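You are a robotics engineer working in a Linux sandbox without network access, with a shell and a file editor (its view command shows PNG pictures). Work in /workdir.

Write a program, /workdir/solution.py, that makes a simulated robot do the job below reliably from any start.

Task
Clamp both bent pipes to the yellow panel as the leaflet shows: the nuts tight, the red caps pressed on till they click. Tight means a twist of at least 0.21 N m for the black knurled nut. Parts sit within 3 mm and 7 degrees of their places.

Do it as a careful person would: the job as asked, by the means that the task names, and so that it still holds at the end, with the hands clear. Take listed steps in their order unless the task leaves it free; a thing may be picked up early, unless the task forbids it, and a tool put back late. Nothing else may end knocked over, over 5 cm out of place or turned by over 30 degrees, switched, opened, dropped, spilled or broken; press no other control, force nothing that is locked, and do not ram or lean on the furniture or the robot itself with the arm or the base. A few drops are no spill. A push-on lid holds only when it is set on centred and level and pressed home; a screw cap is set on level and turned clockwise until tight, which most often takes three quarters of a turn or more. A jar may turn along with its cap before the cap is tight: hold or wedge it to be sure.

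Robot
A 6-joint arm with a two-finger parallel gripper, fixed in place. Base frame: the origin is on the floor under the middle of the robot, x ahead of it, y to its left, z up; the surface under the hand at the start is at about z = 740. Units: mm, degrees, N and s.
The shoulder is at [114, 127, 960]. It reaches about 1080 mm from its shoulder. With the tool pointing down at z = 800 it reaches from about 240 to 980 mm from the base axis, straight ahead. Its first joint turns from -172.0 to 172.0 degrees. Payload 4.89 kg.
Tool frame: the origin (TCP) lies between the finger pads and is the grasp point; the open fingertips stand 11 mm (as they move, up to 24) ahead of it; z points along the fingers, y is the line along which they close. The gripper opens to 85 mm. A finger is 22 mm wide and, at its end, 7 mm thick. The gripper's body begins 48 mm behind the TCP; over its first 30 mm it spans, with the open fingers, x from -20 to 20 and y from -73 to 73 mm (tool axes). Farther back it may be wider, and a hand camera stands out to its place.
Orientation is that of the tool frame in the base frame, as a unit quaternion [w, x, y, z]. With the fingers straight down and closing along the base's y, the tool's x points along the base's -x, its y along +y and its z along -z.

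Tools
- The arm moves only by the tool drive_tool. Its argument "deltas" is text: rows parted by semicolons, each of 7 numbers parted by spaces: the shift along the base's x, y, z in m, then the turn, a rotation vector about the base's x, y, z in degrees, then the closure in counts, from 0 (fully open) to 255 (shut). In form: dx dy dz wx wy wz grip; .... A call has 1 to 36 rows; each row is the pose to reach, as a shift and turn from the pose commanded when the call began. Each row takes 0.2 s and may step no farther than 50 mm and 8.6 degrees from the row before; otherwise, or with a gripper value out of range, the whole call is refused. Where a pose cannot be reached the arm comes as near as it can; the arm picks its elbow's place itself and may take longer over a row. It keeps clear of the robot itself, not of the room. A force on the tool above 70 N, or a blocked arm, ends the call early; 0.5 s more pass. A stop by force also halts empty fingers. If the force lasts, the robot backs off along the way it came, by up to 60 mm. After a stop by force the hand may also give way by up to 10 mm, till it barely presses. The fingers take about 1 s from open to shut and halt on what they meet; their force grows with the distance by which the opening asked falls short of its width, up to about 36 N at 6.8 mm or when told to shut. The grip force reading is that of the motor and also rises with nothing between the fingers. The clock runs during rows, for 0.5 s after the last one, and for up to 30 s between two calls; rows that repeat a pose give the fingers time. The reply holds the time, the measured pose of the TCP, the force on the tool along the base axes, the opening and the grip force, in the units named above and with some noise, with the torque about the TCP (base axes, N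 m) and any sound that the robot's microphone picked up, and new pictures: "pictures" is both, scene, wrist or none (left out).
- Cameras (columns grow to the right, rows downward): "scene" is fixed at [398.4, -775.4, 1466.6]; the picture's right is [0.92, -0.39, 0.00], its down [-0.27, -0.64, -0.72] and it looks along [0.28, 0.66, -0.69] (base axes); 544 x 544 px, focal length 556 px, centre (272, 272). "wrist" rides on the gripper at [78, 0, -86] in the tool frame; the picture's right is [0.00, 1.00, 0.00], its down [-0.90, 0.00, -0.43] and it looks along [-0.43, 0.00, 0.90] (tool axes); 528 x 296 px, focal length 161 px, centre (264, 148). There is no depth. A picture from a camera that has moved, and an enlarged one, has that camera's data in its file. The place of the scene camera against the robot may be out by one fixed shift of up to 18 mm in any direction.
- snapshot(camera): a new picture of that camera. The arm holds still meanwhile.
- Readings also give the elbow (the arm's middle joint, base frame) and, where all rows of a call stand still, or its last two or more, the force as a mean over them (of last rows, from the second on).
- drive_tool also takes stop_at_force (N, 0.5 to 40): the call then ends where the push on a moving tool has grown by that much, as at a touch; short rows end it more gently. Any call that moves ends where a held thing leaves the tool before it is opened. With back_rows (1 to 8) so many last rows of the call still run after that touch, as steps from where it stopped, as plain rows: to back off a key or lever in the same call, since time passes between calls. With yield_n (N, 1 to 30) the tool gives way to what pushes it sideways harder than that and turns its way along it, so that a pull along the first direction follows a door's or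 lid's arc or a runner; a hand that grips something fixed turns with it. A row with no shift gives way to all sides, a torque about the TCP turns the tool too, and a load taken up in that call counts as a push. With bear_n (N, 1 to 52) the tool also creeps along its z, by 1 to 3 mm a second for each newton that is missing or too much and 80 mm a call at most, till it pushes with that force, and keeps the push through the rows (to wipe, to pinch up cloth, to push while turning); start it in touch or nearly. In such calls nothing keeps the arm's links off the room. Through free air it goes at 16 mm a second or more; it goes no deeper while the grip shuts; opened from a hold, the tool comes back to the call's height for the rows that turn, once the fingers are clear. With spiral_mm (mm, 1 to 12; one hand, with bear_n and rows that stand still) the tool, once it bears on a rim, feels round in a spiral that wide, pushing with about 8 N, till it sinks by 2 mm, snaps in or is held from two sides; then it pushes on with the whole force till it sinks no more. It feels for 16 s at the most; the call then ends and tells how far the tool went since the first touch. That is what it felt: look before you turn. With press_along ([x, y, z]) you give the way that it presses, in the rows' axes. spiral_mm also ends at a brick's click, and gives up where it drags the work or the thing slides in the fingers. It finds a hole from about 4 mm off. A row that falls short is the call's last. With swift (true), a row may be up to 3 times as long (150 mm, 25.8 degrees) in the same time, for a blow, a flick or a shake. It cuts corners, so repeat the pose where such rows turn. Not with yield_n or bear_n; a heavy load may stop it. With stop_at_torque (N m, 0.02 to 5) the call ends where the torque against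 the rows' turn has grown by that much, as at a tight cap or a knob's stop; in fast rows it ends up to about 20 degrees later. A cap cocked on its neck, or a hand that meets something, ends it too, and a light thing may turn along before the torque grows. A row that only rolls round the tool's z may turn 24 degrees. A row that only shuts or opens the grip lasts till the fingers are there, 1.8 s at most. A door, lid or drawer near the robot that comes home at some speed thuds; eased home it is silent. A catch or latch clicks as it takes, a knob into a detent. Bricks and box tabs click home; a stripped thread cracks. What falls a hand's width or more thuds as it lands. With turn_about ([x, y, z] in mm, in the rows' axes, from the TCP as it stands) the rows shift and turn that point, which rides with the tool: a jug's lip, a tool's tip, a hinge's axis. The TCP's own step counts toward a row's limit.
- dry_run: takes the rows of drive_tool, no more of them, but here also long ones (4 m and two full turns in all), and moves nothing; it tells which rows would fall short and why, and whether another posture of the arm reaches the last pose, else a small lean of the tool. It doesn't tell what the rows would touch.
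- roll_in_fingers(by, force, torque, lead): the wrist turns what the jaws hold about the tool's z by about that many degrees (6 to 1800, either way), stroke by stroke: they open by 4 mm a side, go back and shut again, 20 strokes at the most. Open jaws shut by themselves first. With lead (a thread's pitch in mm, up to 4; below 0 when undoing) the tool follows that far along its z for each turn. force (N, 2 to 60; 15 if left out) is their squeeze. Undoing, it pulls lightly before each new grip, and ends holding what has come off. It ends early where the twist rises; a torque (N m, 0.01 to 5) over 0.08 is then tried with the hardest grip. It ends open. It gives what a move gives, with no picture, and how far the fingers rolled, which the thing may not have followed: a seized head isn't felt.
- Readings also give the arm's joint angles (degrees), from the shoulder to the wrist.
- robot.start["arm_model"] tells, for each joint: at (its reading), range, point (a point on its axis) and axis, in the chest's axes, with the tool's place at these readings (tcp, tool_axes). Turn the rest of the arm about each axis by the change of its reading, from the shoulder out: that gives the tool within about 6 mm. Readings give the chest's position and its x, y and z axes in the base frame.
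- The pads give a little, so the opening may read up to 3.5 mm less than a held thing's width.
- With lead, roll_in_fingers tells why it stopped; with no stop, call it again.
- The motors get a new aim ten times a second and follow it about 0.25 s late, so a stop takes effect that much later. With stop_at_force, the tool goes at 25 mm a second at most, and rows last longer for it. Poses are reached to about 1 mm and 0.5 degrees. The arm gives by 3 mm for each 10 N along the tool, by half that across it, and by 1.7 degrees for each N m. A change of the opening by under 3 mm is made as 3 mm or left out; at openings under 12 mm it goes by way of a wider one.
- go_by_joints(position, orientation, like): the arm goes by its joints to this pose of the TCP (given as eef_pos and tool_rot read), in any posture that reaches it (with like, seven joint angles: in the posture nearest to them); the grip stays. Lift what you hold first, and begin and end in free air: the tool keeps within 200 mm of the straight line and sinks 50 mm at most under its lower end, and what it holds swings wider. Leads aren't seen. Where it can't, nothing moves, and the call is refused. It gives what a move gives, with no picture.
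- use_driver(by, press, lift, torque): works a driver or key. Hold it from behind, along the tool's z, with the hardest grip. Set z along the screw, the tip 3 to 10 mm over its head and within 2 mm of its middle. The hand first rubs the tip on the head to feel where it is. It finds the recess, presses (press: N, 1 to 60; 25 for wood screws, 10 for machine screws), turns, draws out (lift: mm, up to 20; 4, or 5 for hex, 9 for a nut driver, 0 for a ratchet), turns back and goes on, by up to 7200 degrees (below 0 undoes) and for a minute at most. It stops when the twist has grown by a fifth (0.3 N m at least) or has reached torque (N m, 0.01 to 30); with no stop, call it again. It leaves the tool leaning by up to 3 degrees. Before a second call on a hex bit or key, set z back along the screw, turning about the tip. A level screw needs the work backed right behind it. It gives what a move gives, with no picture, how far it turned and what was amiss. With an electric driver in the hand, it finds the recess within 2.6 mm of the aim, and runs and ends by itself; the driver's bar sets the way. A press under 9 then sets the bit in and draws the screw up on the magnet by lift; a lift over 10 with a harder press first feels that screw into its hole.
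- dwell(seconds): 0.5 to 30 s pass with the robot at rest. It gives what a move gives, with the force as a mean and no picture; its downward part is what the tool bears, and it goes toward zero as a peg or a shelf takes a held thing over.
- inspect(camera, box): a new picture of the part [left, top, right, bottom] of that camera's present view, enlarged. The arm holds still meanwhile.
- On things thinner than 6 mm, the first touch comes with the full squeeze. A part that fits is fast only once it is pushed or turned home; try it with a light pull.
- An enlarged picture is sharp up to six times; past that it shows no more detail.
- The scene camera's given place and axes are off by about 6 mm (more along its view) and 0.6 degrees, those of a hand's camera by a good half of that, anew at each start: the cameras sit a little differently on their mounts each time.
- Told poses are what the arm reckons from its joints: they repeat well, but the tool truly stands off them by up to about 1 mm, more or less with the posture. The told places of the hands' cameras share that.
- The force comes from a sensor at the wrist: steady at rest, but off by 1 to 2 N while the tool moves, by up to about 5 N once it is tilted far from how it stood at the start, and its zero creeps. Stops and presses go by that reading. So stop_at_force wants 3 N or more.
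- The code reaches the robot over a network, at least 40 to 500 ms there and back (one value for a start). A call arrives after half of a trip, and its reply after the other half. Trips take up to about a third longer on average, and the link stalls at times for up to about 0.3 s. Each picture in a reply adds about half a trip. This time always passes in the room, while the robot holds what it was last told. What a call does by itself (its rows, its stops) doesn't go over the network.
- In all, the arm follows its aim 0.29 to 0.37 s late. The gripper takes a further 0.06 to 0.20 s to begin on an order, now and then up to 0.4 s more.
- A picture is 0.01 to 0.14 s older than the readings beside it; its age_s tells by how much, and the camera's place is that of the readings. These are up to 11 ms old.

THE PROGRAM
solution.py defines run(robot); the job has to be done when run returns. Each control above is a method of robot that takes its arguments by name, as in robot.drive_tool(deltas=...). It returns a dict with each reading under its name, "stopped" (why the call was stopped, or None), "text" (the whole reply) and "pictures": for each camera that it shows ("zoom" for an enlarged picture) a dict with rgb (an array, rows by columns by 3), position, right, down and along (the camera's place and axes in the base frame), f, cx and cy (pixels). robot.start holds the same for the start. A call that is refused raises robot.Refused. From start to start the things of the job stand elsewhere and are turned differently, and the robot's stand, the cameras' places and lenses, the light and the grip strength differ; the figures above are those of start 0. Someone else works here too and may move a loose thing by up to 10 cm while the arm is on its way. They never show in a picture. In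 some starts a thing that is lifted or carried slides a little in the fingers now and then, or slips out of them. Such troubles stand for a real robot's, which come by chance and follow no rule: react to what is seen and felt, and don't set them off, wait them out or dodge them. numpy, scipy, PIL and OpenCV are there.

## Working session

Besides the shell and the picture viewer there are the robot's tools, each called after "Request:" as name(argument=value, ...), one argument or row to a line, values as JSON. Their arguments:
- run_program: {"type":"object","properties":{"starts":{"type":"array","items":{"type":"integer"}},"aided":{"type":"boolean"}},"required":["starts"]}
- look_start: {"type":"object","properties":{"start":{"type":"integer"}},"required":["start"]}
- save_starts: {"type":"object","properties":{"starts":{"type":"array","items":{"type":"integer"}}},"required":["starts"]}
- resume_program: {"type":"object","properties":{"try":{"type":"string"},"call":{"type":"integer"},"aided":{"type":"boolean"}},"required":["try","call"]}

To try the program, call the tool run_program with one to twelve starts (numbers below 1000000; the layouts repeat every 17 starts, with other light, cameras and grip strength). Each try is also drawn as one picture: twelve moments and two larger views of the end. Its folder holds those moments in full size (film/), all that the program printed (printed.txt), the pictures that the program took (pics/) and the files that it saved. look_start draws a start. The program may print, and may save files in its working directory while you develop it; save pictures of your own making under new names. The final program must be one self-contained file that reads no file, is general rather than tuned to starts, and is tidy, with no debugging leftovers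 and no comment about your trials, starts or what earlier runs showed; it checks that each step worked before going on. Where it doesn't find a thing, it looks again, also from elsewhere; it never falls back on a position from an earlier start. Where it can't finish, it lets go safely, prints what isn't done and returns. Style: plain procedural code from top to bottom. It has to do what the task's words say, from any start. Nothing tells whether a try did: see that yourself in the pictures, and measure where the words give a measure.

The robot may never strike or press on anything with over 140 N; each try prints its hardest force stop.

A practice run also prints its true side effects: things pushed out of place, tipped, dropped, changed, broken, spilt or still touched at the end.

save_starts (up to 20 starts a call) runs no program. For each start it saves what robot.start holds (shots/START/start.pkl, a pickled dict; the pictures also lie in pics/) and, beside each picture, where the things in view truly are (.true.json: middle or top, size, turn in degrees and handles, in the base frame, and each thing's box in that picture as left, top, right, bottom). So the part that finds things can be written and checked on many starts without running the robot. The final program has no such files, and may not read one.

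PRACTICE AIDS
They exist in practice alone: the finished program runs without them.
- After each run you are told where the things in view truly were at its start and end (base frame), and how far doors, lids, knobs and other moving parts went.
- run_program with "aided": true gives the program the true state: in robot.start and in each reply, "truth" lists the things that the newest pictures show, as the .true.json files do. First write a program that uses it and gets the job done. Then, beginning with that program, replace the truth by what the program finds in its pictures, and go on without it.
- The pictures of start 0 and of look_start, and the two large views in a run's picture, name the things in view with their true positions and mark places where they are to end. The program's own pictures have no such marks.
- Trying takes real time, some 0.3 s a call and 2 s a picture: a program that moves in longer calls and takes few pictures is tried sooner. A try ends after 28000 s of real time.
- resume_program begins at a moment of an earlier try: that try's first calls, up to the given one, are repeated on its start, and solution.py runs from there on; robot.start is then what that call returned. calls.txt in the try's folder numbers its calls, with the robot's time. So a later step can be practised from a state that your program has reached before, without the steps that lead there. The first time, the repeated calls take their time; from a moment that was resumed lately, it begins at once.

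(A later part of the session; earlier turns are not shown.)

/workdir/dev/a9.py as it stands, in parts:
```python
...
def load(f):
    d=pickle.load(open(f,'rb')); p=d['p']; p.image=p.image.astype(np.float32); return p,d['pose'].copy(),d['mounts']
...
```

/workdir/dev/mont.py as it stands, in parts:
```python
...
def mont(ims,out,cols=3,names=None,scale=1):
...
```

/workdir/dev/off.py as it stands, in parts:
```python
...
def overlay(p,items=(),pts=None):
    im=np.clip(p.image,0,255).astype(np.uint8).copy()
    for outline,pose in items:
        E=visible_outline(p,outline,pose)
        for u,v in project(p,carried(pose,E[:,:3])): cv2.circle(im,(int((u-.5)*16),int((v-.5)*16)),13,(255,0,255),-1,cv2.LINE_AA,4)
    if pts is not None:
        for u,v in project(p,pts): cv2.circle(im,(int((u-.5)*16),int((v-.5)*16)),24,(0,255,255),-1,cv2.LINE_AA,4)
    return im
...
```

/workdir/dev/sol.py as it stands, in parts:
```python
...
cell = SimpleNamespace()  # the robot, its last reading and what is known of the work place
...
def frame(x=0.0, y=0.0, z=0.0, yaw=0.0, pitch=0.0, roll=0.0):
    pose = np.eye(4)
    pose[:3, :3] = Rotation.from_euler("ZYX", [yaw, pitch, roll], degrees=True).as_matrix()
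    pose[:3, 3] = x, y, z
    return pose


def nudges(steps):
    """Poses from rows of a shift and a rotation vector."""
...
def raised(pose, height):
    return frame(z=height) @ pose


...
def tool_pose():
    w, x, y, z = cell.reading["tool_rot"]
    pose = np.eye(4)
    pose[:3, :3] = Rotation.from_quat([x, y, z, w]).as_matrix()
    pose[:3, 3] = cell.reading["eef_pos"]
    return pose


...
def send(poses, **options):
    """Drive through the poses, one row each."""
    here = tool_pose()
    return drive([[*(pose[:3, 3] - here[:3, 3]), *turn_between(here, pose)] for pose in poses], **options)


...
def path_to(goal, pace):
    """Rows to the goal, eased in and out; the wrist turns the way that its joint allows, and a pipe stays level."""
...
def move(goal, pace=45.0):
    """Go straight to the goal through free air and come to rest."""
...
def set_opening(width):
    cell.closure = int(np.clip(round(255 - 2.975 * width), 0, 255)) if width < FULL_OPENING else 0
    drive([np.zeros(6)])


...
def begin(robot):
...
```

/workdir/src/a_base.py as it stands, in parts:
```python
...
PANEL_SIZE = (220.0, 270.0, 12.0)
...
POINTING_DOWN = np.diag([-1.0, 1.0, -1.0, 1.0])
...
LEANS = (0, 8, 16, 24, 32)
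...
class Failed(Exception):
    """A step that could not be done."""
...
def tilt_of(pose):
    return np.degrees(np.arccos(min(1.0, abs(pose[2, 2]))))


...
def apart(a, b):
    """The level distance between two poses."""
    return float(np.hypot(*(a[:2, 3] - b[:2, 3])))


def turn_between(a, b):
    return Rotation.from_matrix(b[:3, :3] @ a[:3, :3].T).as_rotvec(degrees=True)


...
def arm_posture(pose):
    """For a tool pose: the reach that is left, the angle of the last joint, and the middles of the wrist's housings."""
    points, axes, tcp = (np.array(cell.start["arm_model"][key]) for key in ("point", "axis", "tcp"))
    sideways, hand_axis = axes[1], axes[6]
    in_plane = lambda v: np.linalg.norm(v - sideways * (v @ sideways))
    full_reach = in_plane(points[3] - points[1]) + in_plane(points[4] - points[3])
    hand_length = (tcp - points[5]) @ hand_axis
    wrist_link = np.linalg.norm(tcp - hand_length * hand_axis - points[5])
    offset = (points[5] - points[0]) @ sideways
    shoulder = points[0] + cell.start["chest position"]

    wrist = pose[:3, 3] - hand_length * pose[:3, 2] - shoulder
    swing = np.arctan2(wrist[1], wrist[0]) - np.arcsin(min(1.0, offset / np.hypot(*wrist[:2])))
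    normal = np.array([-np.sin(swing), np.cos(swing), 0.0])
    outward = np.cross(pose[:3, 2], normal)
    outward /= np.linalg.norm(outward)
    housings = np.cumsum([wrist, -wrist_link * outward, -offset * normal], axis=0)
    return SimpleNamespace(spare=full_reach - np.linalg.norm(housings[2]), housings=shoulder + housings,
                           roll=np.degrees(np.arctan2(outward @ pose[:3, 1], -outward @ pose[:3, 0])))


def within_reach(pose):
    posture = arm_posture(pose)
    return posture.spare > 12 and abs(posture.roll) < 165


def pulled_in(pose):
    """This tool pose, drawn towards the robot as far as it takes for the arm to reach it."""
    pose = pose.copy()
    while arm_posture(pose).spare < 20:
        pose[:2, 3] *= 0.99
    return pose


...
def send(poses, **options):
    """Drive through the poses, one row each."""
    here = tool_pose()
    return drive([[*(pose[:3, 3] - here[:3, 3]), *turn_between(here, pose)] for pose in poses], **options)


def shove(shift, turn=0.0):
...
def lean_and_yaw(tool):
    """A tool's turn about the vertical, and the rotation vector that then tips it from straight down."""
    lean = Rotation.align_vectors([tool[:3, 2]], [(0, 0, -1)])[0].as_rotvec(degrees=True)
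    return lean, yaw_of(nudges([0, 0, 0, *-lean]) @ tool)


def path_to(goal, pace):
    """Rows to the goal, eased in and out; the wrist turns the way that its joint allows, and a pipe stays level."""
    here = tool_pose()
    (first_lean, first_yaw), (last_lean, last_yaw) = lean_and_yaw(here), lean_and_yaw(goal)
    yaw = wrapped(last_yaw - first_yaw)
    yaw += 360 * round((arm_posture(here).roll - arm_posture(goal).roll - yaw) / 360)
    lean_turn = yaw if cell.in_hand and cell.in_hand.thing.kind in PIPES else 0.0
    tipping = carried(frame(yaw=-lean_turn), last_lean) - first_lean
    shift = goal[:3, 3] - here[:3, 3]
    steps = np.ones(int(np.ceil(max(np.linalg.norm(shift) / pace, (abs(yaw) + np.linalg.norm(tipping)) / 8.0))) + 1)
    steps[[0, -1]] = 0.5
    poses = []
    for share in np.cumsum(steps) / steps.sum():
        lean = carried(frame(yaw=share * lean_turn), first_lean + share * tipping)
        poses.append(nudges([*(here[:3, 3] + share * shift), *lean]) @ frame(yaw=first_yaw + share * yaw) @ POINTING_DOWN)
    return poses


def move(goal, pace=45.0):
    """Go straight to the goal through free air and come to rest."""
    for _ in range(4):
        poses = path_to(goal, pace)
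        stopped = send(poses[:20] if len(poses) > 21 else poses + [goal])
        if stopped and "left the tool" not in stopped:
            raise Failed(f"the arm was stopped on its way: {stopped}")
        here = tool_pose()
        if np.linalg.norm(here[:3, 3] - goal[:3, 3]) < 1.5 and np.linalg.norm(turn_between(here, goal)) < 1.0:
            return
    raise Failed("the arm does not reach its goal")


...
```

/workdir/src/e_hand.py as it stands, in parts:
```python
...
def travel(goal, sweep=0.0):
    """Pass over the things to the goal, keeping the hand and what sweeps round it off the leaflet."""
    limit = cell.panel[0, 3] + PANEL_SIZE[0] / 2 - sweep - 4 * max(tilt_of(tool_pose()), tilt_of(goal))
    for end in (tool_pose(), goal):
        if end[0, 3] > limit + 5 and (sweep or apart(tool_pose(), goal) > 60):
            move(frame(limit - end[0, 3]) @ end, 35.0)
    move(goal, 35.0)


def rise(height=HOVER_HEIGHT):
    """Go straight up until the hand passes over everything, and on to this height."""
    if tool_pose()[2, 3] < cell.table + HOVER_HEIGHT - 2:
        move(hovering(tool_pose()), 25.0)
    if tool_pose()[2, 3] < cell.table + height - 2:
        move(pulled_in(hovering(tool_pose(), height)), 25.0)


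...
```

Request:
run_program(
  starts=[51,52,53],
)

```text
start 51: the program crashed; ended at 346 s after 187 calls; force stops 2, the hardest at 478 N; side effects: lset cap2 on the floor; lset lower1 is still touched; picture: runs/046_start51/film.png
truly, at the start (base frame, mm): 
truly, at the end (base frame, mm): 
00.42  769.45] 
 342.9 EVENT None stopped in row 1: the force on the tool passed its limit at 478 N (the readings are from after the stop); the commanded pose is now the measured one [ 798.  -263.6  816.7] 64.40 
 342.9 dropped cap [-20.46 -89.04 100.48] 61.82 
 343.7 EVENT None stopped in row 1: the force on the tool passed its limit at 357 N (the readings are from after the stop); the commanded pose is now the measured one [ 799.8 -259.4  802.1] 80.00 
 343.7 FAILED the arm was stopped on its way: stopped in row 1: the force on the tool passed its limit at 357 N (the readings are from after the stop); the commanded pose is now the measured one 
 345.2 EVENT None stopped in row 2: the arm was blocked (forearm on something outside); the commanded pose is now the measured one [ 868.6 -293.1  822.6] 85.00 
Traceback (most recent call last):
  File "solution.py", line 1636, in drop_all
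    note('dropped',th.kind,carried(inverse(cell.panel),tool[:3,3]),tilt_of(tool)); rise()
                                                                                   ~~~~^^
  File "solution.py", line 1009, in rise
    move(hovering(tool_pose()), 25.0)
    ~~~~^^^^^^^^^^^^^^^^^^^^^^^^^^^^^
  File "solution.py", line 231, in move
    raise Failed(f"the arm was stopped on its way: {stopped}")
<run_path>.Failed: the arm was stopped on its way: stopped in row 1: the force on the tool passed its limit at 357 N (the readings are from after the stop); the commanded pose is now the measured one

During handling of the above exception, another exception occurred:

Traceback (most recent call last):
  File "solution.py", line 1656, in run
    collect(drop_all(rng,things,place))
            ~~~~~~~~^^^^^^^^^^^^^^^^^^
  File "solution.py", line 1637, in drop_all
    except Failed as e: note('FAILED',e); rise(); set_opening(85); cell.in_hand=None
                                          ~~~~^^
  File "solution.py", line 1009, in rise
    move(hovering(tool_pose()), 25.0)
    ~~~~^^^^^^^^^^^^^^^^^^^^^^^^^^^^^
  File "solution.py", line 231, in move
    raise Failed(f"the arm was stopped on its way: {stopped}")
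<run_path>.Failed: the arm was stopped on its way: stopped in row 2: the arm was blocked (forearm on something outside); the commanded pose is now the measured one

start 52: the program ran to its end; ended at 769 s after 450 calls; force stops 0; side effects: none; picture: runs/046_start52/film.png
truly, at the start (base frame, mm): 
truly, at the end (base frame, mm): 
.20 
 298.2 dropped nut [  76.76 -131.71  125.95] 8.88 
 304.5 look lower 0.82 1.00 [-0.2  -0.07] [n010]
 312.0 gripped lower 30.00 lean 0.00 29.90 41.80 [0.1, -0.6, -0.2] [569.42 143.84 770.57] 
 321.3 dropped lower [-97.67 224.84  86.1 ] 47.64 
 330.3 look nut 0.77 0.82 [ 0.33 -0.75] [n011]
 337.8 gripped nut 30.00 lean 0.00 29.60 41.80 [-0.2, -0.6, -0.3] [ 510.69 -570.55  768.07] 
 349.5 EVENT thud None [714.4  -6.  859.1] 85.20 
 349.5 dropped nut [ 46.25 171.77 106.86] 46.76 
 358.4 look cap 0.85 0.95 [0.09 0.3 ] [n012]
 365.9 gripped cap 20.70 lean 0.00 20.70 27.20 [-0.7, 0.1, -0.3] [ 541.36 -384.5   769.14] 
 377.5 dropped cap [-109.24  395.49   82.46] 57.40 
 386.9 look cap 0.87 0.95 [0.44 0.54] [n013]
 395.2 gripped cap 20.70 lean 0.00 20.70 24.50 [-0.2, -0.3, 0.0] [ 537.59 -437.08  769.14] 
 407.4 EVENT thud, thud None [ 505.6 -447.8  893.4] 85.20 
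 407.4 dropped cap [-162.79 -269.88  141.35] 58.33 
 416.7 look cap 0.85 0.95 [-0.25 -0.92] [n014]
 424.2 gripped cap 20.70 lean 0.00 20.70 26.60 [-0.7, 0.0, -0.5] [ 602.28 -430.17  769.14] 
 434.6 EVENT thud None [615.9 253.9 863.5] 85.20 
 434.6 dropped cap [-51.11 432.35 110.88] 39.12 
 441.6 look plate 0.93 1.00 [-0.01 -0.15] [n015]
 449.2 gripped plate 36.00 lean 0.00 36.00 42.00 [-0.4, -0.9, -0.3] [ 478.29 -345.36  764.99] 
 461.2 dropped plate [ -47.13 -422.37   90.21] 12.12 
 467.8 look plate 0.93 0.96 [ 0.38 -0.11] [n016]
 475.5 gripped plate 36.00 lean 0.00 36.00 42.00 [-0.4, -0.1, -0.3] [ 463.41 -160.62  764.99] 
 485.2 dropped plate [-63.77  91.42 124.47] 48.57 
 516.7 views 1 ('lower', 'upper') [-60.   2.   8.] 4 
 535.2 views 2 ('lower', 'upper') [ 70. -26.   8.] 4 
 551.9 views 3 ('lower', 'upper') [  12. -150.    8.] 4 
 565.9 views 4 ('lower', 'upper') [-80. 136.   8.] 4 
 584.1 views 5 ('lower', 'upper') [ 46. 226.   8.] 4 
 597.2 views 6 ('lower', 'upper') [-198.  170.    8.] 4 
 608.2 views 7 ('cap',) [-88. -28.   8.] 4 
 619.0 views 8 ('cap',) [-124.  -96.    8.] 4 
 632.0 views 9 ('cap',) [-54. 314.   8.] 4 
 643.1 views 10 ('cap',) [-32. 410.   8.] 4 
 655.1 views 11 ('plate', 'nut') [-130.   58.    8.] 4 
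 666.3 views 12 ('plate', 'nut') [-56. 172.   8.] 4 
 677.1 views 13 ('plate', 'nut') [-92.   6.   8.] 4 
 695.0 views 14 ('plate', 'nut') [  42. -172.    8.] 4 
 713.0 views 15 ('plate', 'nut') [ -52. -446.    8.] 4 
 730.1 views 16 ('plate', 'nut') [-36. 502.   8.] 4 
 754.0 views 17 ('plate', 'nut') [306. 142.   8.] 3 
 768.6 views 18 ('plate', 'nut') [-170. -230.    8.] 4

start 53: the program ran to its end; ended at 771 s after 412 calls; force stops 0; side effects: none; picture: runs/046_start53/film.png
truly, at the start (base frame, mm): 
truly, at the end (base frame, mm): 
 -288.54  768.86] 
 267.9 dropped cap [  17.55 -285.49  100.08] 22.35 
 274.6 look upper 0.85 1.00 [-0.12 -0.06] [n009]
 282.9 gripped upper 30.00 lean 0.00 29.90 39.50 [-1.6, -0.4, -0.1] [736.35  53.86 772.29] 
 293.2 EVENT thud None [ 711.9 -330.1  875.4] 84.80 
 293.2 dropped upper [-106.94 -202.74  123.32] 46.57 
 299.5 look plate 0.92 1.00 [-0.65  0.07] [n010]
 308.1 gripped plate 36.00 lean 0.00 36.00 38.20 [-1.4, -0.1, 0.6] [ 696.55 -475.81  764.71] 
 318.4 dropped plate [-135.6   -43.54   95.03] 12.78 
 323.2 look upper 0.84 1.00 [-0.6  -3.23] [n011]
 329.9 blocked 4.51 
 329.9 skip upper 
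 336.4 look lower 0.83 1.00 [0.13 0.15] [n012]
 344.5 gripped lower 30.00 lean 0.00 29.90 38.60 [-1.6, 0.2, -0.3] [748.   129.01 770.29] 
 358.0 dropped lower [-71.42 129.53  80.2 ] 58.83 
 367.2 look plate 0.93 1.00 [-0.23  0.18] [n013]
 375.2 gripped plate 36.00 lean 0.00 36.00 39.40 [-1.0, 0.4, -0.3] [ 655.84 -256.36  764.71] 
 383.5 dropped plate [  3.12  74.01 137.35] 8.78 
 389.2 look nut 0.72 0.95 [ 0.06 -0.04] [n014]
 397.1 gripped nut 30.00 lean 0.00 29.60 38.00 [-1.3, 0.1, 0.7] [ 635.41 -618.38  767.79] 
 409.5 dropped nut [-145.56 -129.35   80.6 ] 30.22 
 417.2 look lower 0.86 1.00 [0.34 0.08] [n015]
 425.6 gripped lower 56.00 lean 0.00 55.90 37.70 [-1.4, 0.1, 0.0] [645.38 341.53 764.52] 
 437.6 EVENT thud None [ 792.7 -352.   897.2] 85.20 
 437.6 dropped lower [ -26.47 -224.21  145.24] 46.58 
 448.0 look cap 0.79 0.88 [-0.59 -0.32] [n016]
 456.0 gripped cap 20.70 lean 32.00 20.40 18.30 [-1.6, 1.5, 2.7] [ 941.01 -497.71  771.05] 
 470.4 dropped cap [-130.84  365.06  101.03] 30.34 
 508.5 views 1 ('lower', 'upper') [6. 4. 8.] 4 
 521.0 views 2 ('lower', 'upper') [-92. -14.   8.] 4 
 533.1 views 3 ('lower', 'upper') [-100.   82.    8.] 4 
 544.7 views 4 ('lower', 'upper') [-150.  -28.    8.] 4 
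 566.8 views 5 ('lower', 'upper') [ -66. -370.    8.] 4 
 586.7 views 6 ('cap',) [-12. 198.   8.] 4 
 604.9 views 7 ('cap',) [-50. 442.   8.] 4 
 628.4 views 8 ('cap',) [-122. -420.    8.] 4 
 646.0 views 9 ('cap',) [-132.  482.    8.] 4 
 659.6 views 10 ('plate', 'nut') [-120.  -52.    8.] 4 
 685.5 views 11 ('plate', 'nut') [100.  74.   8.] 4 
 700.9 views 12 ('plate', 'nut') [-168.  -96.    8.] 4 
 713.6 views 13 ('plate', 'nut') [-166.  102.    8.] 4 
 725.5 views 14 ('plate', 'nut') [-58. -94.   8.] 4 
 740.3 views 15 ('plate', 'nut') [-34. 360.   8.] 4 
 752.8 views 16 ('plate', 'nut') [-92.  30.   8.] 4 
 770.5 views 17 ('plate', 'nut') [ 72. 208.   8.] 4
```

```bash
cd /workdir && tail -12 runs/046_start51/printed.txt | cut -c1-260 | head -0; grep -n "dropped\|EVENT\|FAILED" runs/046_start51/printed.txt | cut -c1-250; tail -12 runs/046_start51/calls.txt | cut -c1-300; ls runs/046_start51 runs/046_start51/film; python3 - <<'E'
import pickle,numpy as np
np.set_printoptions(precision=2,suppress=True)
s=pickle.load(open('shots/0/start.pkl','rb'))
for k,v in s['arm_model'].items(): print(k,np.array(v))
E
```

```text
3:  74.4 dropped cap [-34.05  19.87  94.86] 44.74 
6: 104.7 dropped lower [ -68.22 -131.18  104.6 ] 45.28 
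9: 129.6 dropped upper [ 60.52 261.63  74.18] 27.77 
12: 154.1 EVENT thud None [809.5 284.7 866.4] 85.00 
13: 154.1 dropped plate [ 41.62 362.57 114.1 ] 17.88 
16: 180.4 dropped plate [-12.75 475.08  80.02] 50.93 
19: 206.7 dropped lower [  44.26 -280.52   70.12] 8.47 
22: 229.2 EVENT thud None [848.7  57.2 893.4] 85.00 
23: 229.2 dropped nut [ 81.11 135.17 140.9 ] 3.63 
26: 248.8 dropped upper [-94.47 181.65 123.61] 23.47 
29: 270.4 EVENT thud None [677.2 -13.3 893.7] 84.60 
30: 270.4 dropped cap [-90.18  64.75 141.18] 46.79 
33: 290.7 dropped lower [-94.27  -0.92 102.69] 19.58 
36: 311.4 EVENT thud None [ 629.4 -198.3  869.1] 85.00 
37: 311.4 dropped nut [-138.94 -120.27  116.4 ] 48.85 
40: 342.9 EVENT None stopped in row 1: the force on the tool passed its limit at 478 N (the readings are from after the stop); the commanded pose is now the measured one [ 798.  -263.6  816.7] 64.40 
41: 342.9 dropped cap [-20.46 -89.04 100.48] 61.82 
42: 343.7 EVENT None stopped in row 1: the force on the tool passed its limit at 357 N (the readings are from after the stop); the commanded pose is now the measured one [ 799.8 -259.4  802.1] 80.00 
43: 343.7 FAILED the arm was stopped on its way: stopped in row 1: the force on the tool passed its limit at 357 N (the readings are from after the stop); the commanded pose is now the measured one 
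44: 345.2 EVENT None stopped in row 2: the arm was blocked (forearm on something outside); the commanded pose is now the measured one [ 868.6 -293.1  822.6] 85.00 
47:    note('dropped',th.kind,carried(inverse(cell.panel),tool[:3,3]),tilt_of(tool)); rise()
67:    except Failed as e: note('FAILED',e); rise(); set_opening(85); cell.in_hand=None
176 321.4 s drive_tool
177 323.9 s drive_tool
178 325.8 s drive_tool
179 327.9 s drive_tool
180 329.4 s drive_tool
181 334.1 s drive_tool
182 336.8 s drive_tool
183 338.6 s drive_tool
184 339.9 s drive_tool
185 342.9 s drive_tool
186 343.7 s drive_tool
187 345.2 s drive_tool
runs/046_start51:
calls.txt
film
film.png
n001.pkl
n001_look_cap.jpg
n002.pkl
n002_look_lower.jpg
n003.pkl
n003_look_upper.jpg
n004.pkl
n004_look_plate.jpg
n005.pkl
n005_look_plate.jpg
n006.pkl
n006_look_lower.jpg
n007.pkl
n007_look_nut.jpg
n008.pkl
n008_look_upper.jpg
n009.pkl
n009_look_cap.jpg
n010.pkl
n010_look_lower.jpg
n011.pkl
n011_look_nut.jpg
n012.pkl
n012_look_cap.jpg
pics
printed.txt
solution.py

runs/046_start51/film:
00_0s.png
01_20s.png
02_45s.png
03_65s.png
04_83s.png
05_112s.png
06_134s.png
07_171s.png
08_204s.png
09_239s.png
10_300s.png
11_346s.png
at [-23.16  -0.53   0.    99.96  99.42  89.99 -23.17]
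range [[-170.  170.]
 [ -95.  112.]
 [   0.    0.]
 [   2.  164.]
 [ -66.  273.]
 [-170.  170.]
 [-175.  175.]]
point [[  60.     0.     0. ]
 [ 114.3  126.9    0. ]
 [ 114.3  126.9    0. ]
 [  59.1    8.   425. ]
 [ 414.7 -144.1  360.7]
 [ 464.6  -27.3  360.7]
 [ 556.5  -66.6  260.7]]
axis [[ 0.    0.    1.  ]
 [ 0.39  0.92  0.  ]
 [ 0.    0.    0.  ]
 [ 0.39  0.92  0.  ]
 [-0.39 -0.92  0.  ]
 [-0.92  0.39  0.  ]
 [-0.    0.   -1.  ]]
slides [False False False False False False False]
tcp [556.5 -66.6 118.7]
tool_axes [[-1. -0.  0.]
 [-0.  1.  0.]
 [-0.  0. -1.]]
```

View /workdir/runs/046_start51/film.png

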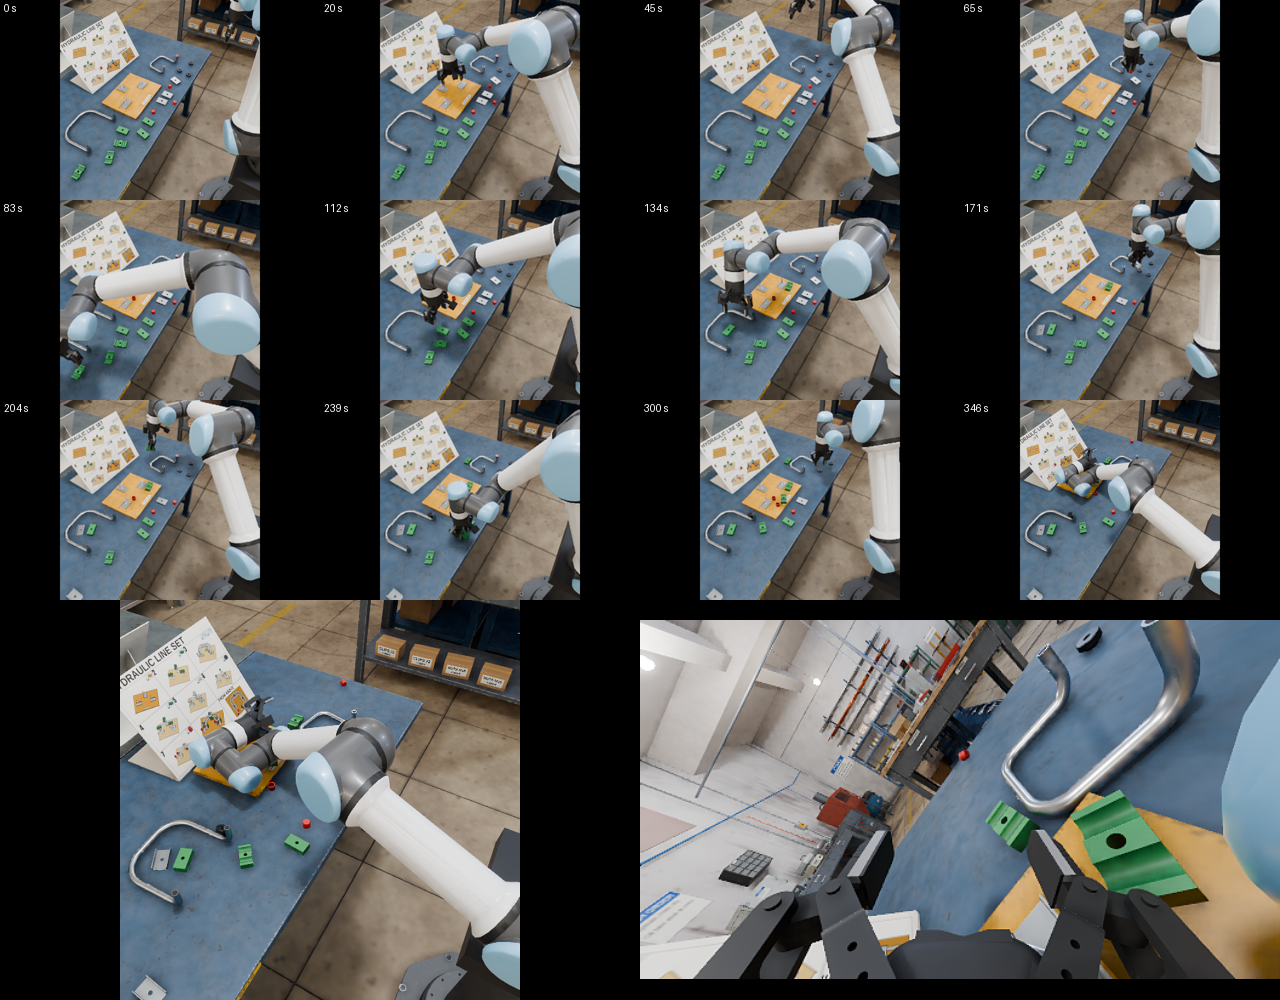

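```bash
cd /workdir && cat > solution.py <<'E'
def run(robot):
    s=robot.start
    print({k:v for k,v in s.items() if k not in('pictures','arm_model','text')})
    print(s.get('text'))
    print(robot.dry_run(deltas="0 0 0 0 0 0 0")['text'])
    print(robot.dry_run(deltas="0 0 0.05 0 0 0 0")['text'])
E
```

```text
(no output)
```

Request:
resume_program(
  try="046_start51",
  call=184,
)

```text
start 51: the program ran to its end; ended at 340 s after 2 calls; force stops 0; side effects: lset cap2 is still touched; picture: runs/047_start51/film.png
truly, at the start (base frame, mm): 
truly, at the end (base frame, mm): 
{'stopped': None, 't': 339.9, 'eef_pos': [747.2, -166.6, 853.0], 'tool_rot': [-0.375, -0.586, 0.627, -0.351], 'ft_force': [0.0, -1.0, 0.8], 'ft_torque': [0.22, -0.04, -0.04], 'grip_width': 20.7, 'grasp_force': 18.0, 'joint angles': [-7.2, 48.8, 0.0, 87.4, 142.3, 151.6, -96.9], 'elbow': [378.0, -33.0, 1240.0], "joints allow a turn about the tool's z of": [270.0, -80.0], 'chest position': [-0.0, 0.1, 960.0], 'chest axes': [[1.0, 0.0, 0.0], [0.0, 1.0, 0.0], [0.0, 0.0, 1.0]]}
t: 339.9
eef_pos: [747.2, -166.6, 853.0]
tool_rot: [-0.375, -0.586, 0.627, -0.351]
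ft_force: [0.0, -1.0, 0.8]
ft_torque: [0.22, -0.04, -0.04]
grip_width: 20.7
grasp_force: 18.0
joint angles: [-7.2, 48.8, 0.0, 87.4, 142.3, 151.6, -96.9]
elbow: [378.0, -33.0, 1240.0]
joints allow a turn about the tool's z of: [270.0, -80.0]
chest position: [-0.0, 0.1, 960.0]
chest axes: [[1.0, 0.0, 0.0], [0.0, 1.0, 0.0], [0.0, 0.0, 1.0]]
every row is in reach
every row is in reach
```

```bash
cd /workdir && cat > solution.py <<'E'
def run(robot):
    for g in (170,130,90,50,0):
        r=robot.drive_tool(deltas="0 0 0 0 0 0 %d"%g)
        print(g,r['t'],r['stopped'],r['eef_pos'],r['joint angles'],r['grip_width'],r['ft_force'])
        if r['stopped']: print(r['text']); break
E
```

```text
(no output)
```

Request:
resume_program(
  try="046_start51",
  call=184,
)

```text
start 51: the program ran to its end; ended at 348 s after 5 calls; force stops 1, the hardest at 621 N; side effects: lset cap1 is still touched; picture: runs/048_start51/film.png
truly, at the start (base frame, mm): 
truly, at the end (base frame, mm): 
170 341.2 None [747.3, -166.7, 853.1] [-7.2, 48.8, 0.0, 87.4, 142.2, 151.6, -96.9] 28.1 [-0.2, -0.8, 0.9]
130 342.5 None [747.3, -166.7, 853.1] [-7.2, 48.8, 0.0, 87.4, 142.2, 151.6, -96.9] 42.1 [-0.2, -0.8, 0.7]
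90 343.8 None [747.3, -166.7, 853.1] [-7.2, 48.8, 0.0, 87.4, 142.2, 151.6, -96.9] 55.0 [0.0, -1.0, 0.8]
50 344.9 None [747.3, -166.7, 853.1] [-7.2, 48.8, 0.0, 87.4, 142.2, 151.6, -96.9] 68.6 [-0.2, -0.9, 0.9]
0 347.5 stopped in row 1: the force on the tool passed its limit at 621 N (the readings are from after the stop); the commanded pose is now the measured one [811.1, -230.7, 823.3] [-9.6, 68.4, 0.0, 65.6, 139.9, 172.3, -62.3] 75.7 [23.1, -48.6, 141.2]
t: 347.5
eef_pos: [811.1, -230.7, 823.3]
tool_rot: [-0.355, -0.304, 0.687, -0.556]
ft_force: [23.1, -48.6, 141.2]
mean force: [11.4, -7.37, -20.33]
ft_torque: [20.68, -9.56, -1.03]
grip_width: 75.7
grasp_force: 0.1
joint angles: [-9.6, 68.4, 0.0, 65.6, 139.9, 172.3, -62.3]
elbow: [451.0, -57.9, 1116.0]
joints allow a turn about the tool's z of: [0.0, 0.0]
the forearm leant on something, up to 327 N
chest position: [0.1, 3.3, 960.2]
chest axes: [[1.0, 0.0006, -0.0001], [-0.0006, 1.0, -0.0037], [0.0001, 0.0037, 1.0]]
hardest press of base, trunk or arm so far: 323 N
stops so far: 1, the hardest at 621 N
stopped in row 1: the force on the tool passed its limit at 621 N (the readings are from after the stop); the commanded pose is now the measured one
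```

```bash
cd /workdir && cat > dev/x_fold.py <<'E'


def fk(q):
    m=cell.start['arm_model']; T=np.eye(4); T[:3,:3]=np.array(m['tool_axes']).T; T[:3,3]=m['tcp']
    for i in range(6,-1,-1):
        R=nudges([0,0,0,*(np.array(m['axis'][i])*(q[i]-m['at'][i]))]); p=np.array(m['point'][i],float)
        T=frame(*p)@R@frame(*-p)@T
    return frame(*cell.start['chest position'])@T
def J(): return np.array(cell.reading['joint angles'],float)
def by_joints(q):
    T=fk(q); x,y,z,w=Rotation.from_matrix(T[:3,:3]).as_quat()
    cell.reading=cell.robot.go_by_joints(position=list(map(float,T[:3,3])),orientation=[float(w),float(x),float(y),float(z)],like=list(map(float,q)))
def run(robot):
    begin(robot); set_opening(85)
    move(raised(tool_pose(),200)); print(J())
    for j4 in (100,150,200,50):
      for j6 in (0,45,90,135,-45,-90,-135):
        for way in ((1,-1) if j6 in(0,90) else (1,)):
            q=np.array([-20,0,0,60,j4,90,j6],float)
            try: by_joints(q)
            except robot.Refused as e: print('refused',q,e); continue
            if np.abs(J()-q).max()>4: print('other posture',q,J()); continue
            res='ok'
            for d in (20,30,36,42,48,54,60,66,72):
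                q[5]=90+way*d; g=fk(q); h=tool_pose(); P=path_to(g,45)
                q0=J(); n=int(abs(q[5]-q0[5])/6)+1
                st=send([fk(q0+(q-q0)*(k+1)/n) for k in range(n)])
                if st or np.abs(J()-q).max()>8: res='JUMP at %d: %s %s'%(q[5],J(),st); break
            print(j4,j6,way,res,flush=True)
E
cat dev/sol.py dev/x_fold.py > solution.py
```

```text
(no output)
```

Request:
run_program(
  starts=[51],
)

```text
start 51: the program ran to its end; ended at 436 s after 358 calls; force stops 0; side effects: none; picture: runs/049_start51/film.png
truly, at the start (base frame, mm): 
truly, at the end (base frame, mm): 
[-67.6  14.3   0.   66.7  81.   90.  -67.7]
100 0 1 ok
100 0 -1 ok
100 45 1 JUMP at 156: [-20.   -0.1   0.   60.  100.  146.6  45.1] None
100 90 1 JUMP at 162: [-19.9   0.    0.   60.2 100.  152.6  90.2] None
100 90 -1 ok
100 135 1 ok
100 -45 1 ok
100 -90 1 JUMP at 162: [-19.9   0.1   0.   59.8  99.3 152.5 -89.4] None
100 -135 1 JUMP at 156: [ -20.     0.1    0.    59.8   99.5  146.5 -134.9] None
150 0 1 ok
150 0 -1 ok
150 45 1 JUMP at 156: [-20.    0.    0.   60.1 150.1 145.4  44.7] None
150 90 1 JUMP at 162: [-20.    0.1   0.   59.6 149.1 150.8  90.7] None
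150 90 -1 ok
150 135 1 ok
150 -45 1 ok
150 -90 1 JUMP at 162: [-20.    0.    0.   59.8 149.7 150.1 -89.8] None
150 -135 1 JUMP at 156: [ -20.     0.     0.    60.   150.1  145.2 -135. ] None
200 0 1 ok
200 0 -1 ok
200 45 1 JUMP at 162: [-20.1   0.    0.   60.2 200.  149.8  45.1] None
200 90 1 JUMP at 162: [-19.6   0.4   0.   59.3 199.8 153.2  89.6] None
200 90 -1 ok
200 135 1 ok
200 -45 1 ok
200 -90 1 JUMP at 162: [-19.9  -0.1   0.   60.2 200.  152.7 -90.1] None
200 -135 1 JUMP at 162: [ -19.9    0.2    0.    59.8  200.3  150.1 -135.1] None
50 0 1 ok
50 0 -1 ok
50 45 1 JUMP at 162: [-19.9   0.2   0.   59.8  49.5 151.1  45.5] None
50 90 1 ok
50 90 -1 ok
50 135 1 ok
50 -45 1 ok
50 -90 1 ok
50 -135 1 JUMP at 162: [ -20.     0.2    0.    59.8   49.8  151.  -135. ] None
```

```bash
cd /workdir && python3 - <<'E'
p='src/a_base.py'; s=open(p).read()
s=s.replace('''    """For a tool pose: the reach that is left, the angle of the last joint, and the middles of the wrist's housings."""''',
'''    """For a tool pose: the reach that is left, the middles of the wrist's housings, how far the hand
    is folded sideways towards the forearm, and the angle of the last joint."""''')
s=s.replace('''                           roll=np.degrees(np.arctan2(outward''','''                           fold=np.degrees(np.arcsin(-pose[:3, 2] @ normal)),
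                           roll=np.degrees(np.arctan2(outward''')
s=s.replace('''    return posture.spare > 12 and abs(posture.roll) < 165
''','''    return posture.spare > 12 and abs(posture.roll) < 165 - max(0, tilt_of(pose) - LEANS[-1]) and -58 < posture.fold < 38
''')
s=s.replace('''def path_to(goal, pace):''','''def straightened(tool):
    """This tool pose, or an upright one near it if it leans too far to travel in."""
    if tilt_of(tool) < LEANS[-1] + 2:
        return tool
    return pulled_in(frame(*tool[:3, 3], lean_and_yaw(tool)[1]) @ POINTING_DOWN)


def path_to(goal, pace):''')
s=s.replace('''def move(goal, pace=45.0):
    """Go straight to the goal through free air and come to rest."""
    for _ in range(4):
        poses = path_to(goal, pace)
''','''def arrived_at(goal):
    here = tool_pose()
    return np.linalg.norm(here[:3, 3] - goal[:3, 3]) < 1.5 and np.linalg.norm(turn_between(here, goal)) < 1.0


def move(goal, pace=45.0):
    """Go straight to the goal through free air and come to rest."""
    for _ in range(4):
        poses = path_to(goal, pace)
        if max(arm_posture(pose).fold for pose in poses) > 48:
            raise Failed("the hand would come too near the forearm")
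''')
s=s.replace('''        here = tool_pose()
        if np.linalg.norm(here[:3, 3] - goal[:3, 3]) < 1.5 and np.linalg.norm(turn_between(here, goal)) < 1.0:
            return
''','''        if arrived_at(goal):
            return
''')
open(p,'w').write(s)
p='src/e_hand.py'; s=open(p).read()
old=s[s.index('    limit = cell.panel[0, 3]'):s.index('def rise(')]
new='''    first, last = straightened(tool_pose()), straightened(goal)
    limit = cell.panel[0, 3] + PANEL_SIZE[0] / 2 - sweep - 2 * max(tilt_of(first), tilt_of(last))
    detour = [frame(limit - end[0, 3]) @ end for end in (first, last)
              if end[0, 3] > limit + 5 and (sweep or apart(first, last) > 60)]
    for stop in (first, *detour, last, goal):
        if not arrived_at(stop):
            move(stop, 35.0)


'''
open(p,'w').write(s.replace(old,new))
E
python3 dev/build.py; cd dev; cat >> off.py <<'E'
def loadex(f):
    d=pickle.load(open(f,'rb'))
    for p in d['pics']: p.image=p.image.astype(np.float32)
    vars(cell).update(d['cell']); return d
E
cat > u4.py <<'E'
from off import *
cell.start=pickle.load(open('../shots/0/start.pkl','rb'))
T=np.eye(4); T[:3,:3]=Rotation.from_quat([-0.586,0.627,-0.351,-0.375]).as_matrix(); T[:3,3]=747.2,-166.6,853
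print(arm_posture(T))
fs=sorted(glob.glob(f'../runs/{sys.argv[1]}/ex*.pkl'))[int(sys.argv[2]):int(sys.argv[3])]
ims=[];N=[]
for f in fs:
    d=loadex(f); V=[overlay(p) for p in d['pics']]; ims+=V+[V[0]*0]*(4-len(V)); N+=[f[-8:-4]]*4
mont(ims,'/workdir/pics/t.png',4,N,0.62)
E
python3 u4.py 046_start52 0 9
```

```text
namespace(spare=np.float64(226.6039862075811), housings=array([[761.44,  46.19, 967.34],
       [662.85,  58.69, 956.36],
       [645.99, -74.28, 956.36]]), fold=np.float64(61.61393658416005), roll=np.float64(-97.11765874954236))
```

View /workdir/pics/t.png

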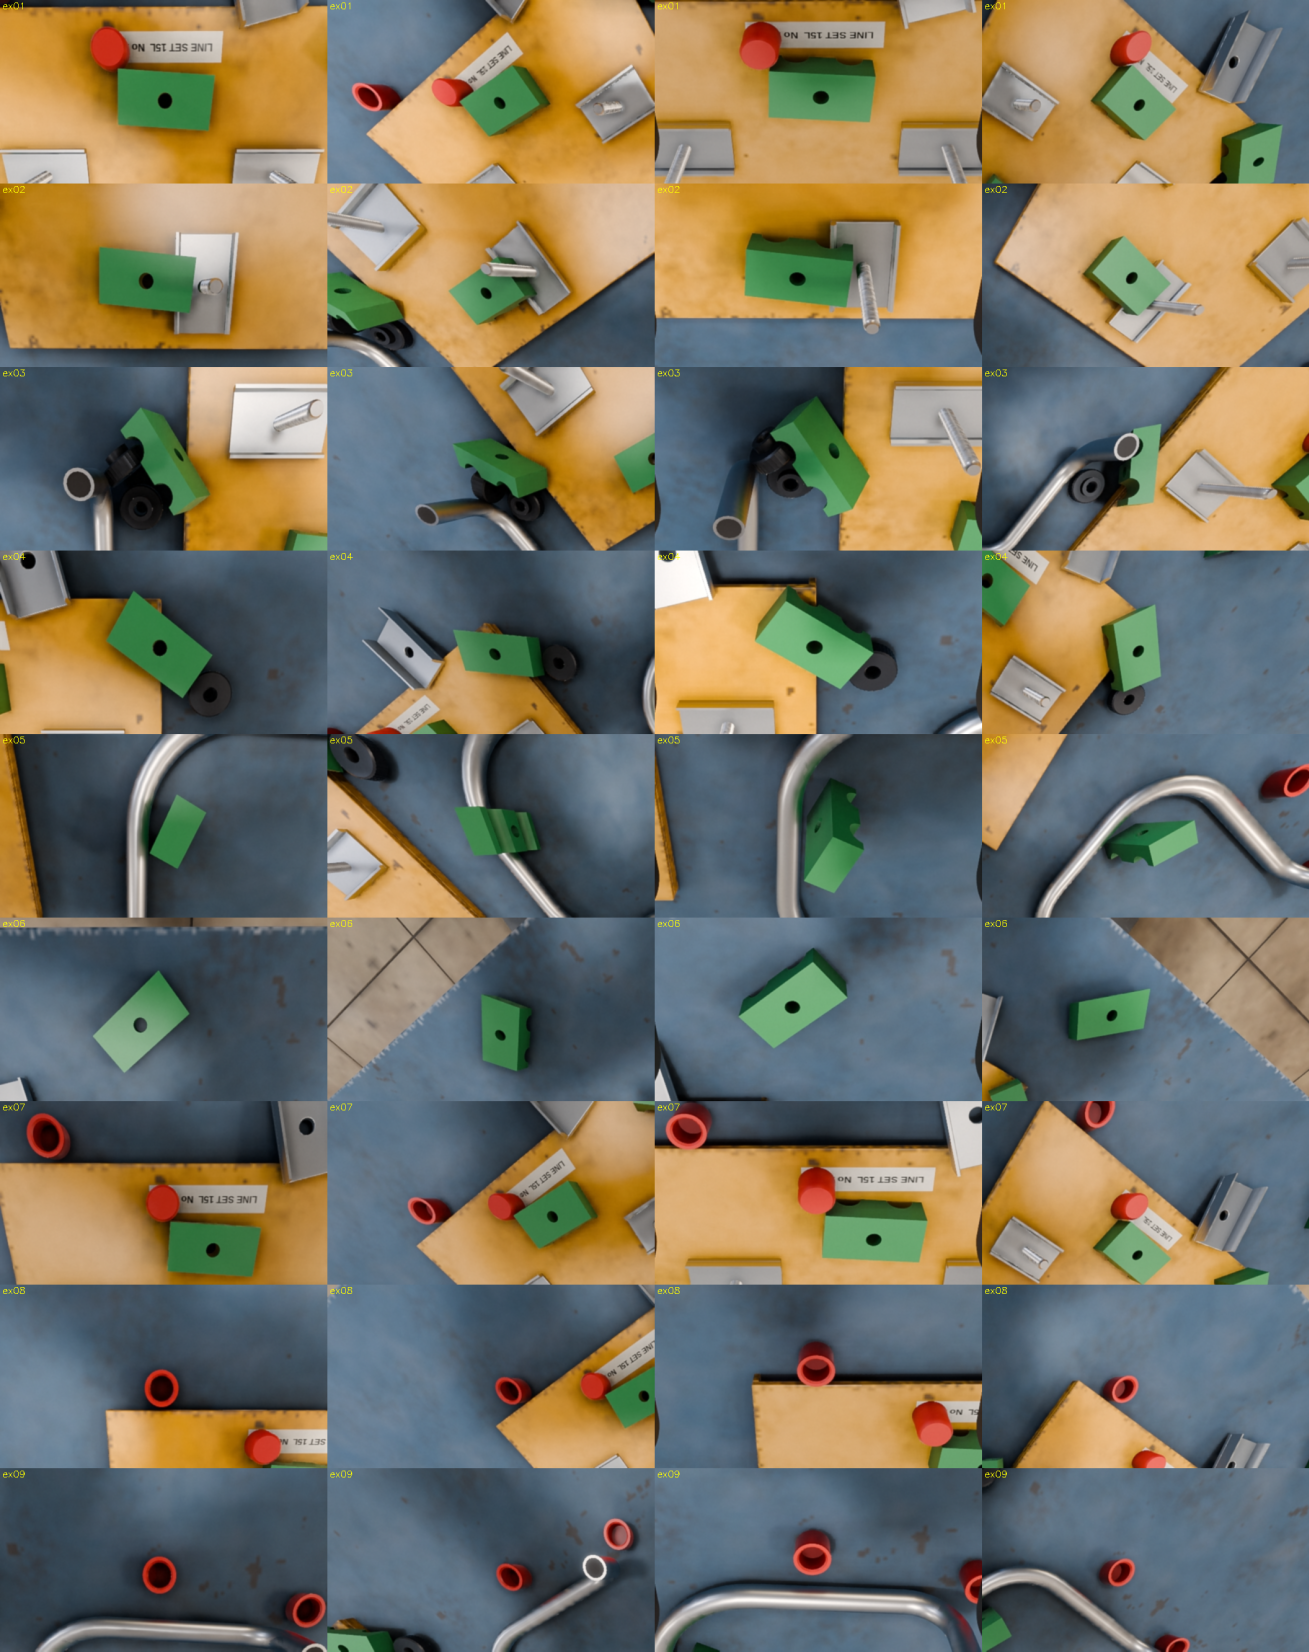

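```bash
cd /workdir/dev && python3 u4.py 046_start52 10 18 >/dev/null && cp ../pics/t.png ../pics/t2.png && python3 u4.py 046_start53 9 17 > /dev/null
```

```text
(no output)
```

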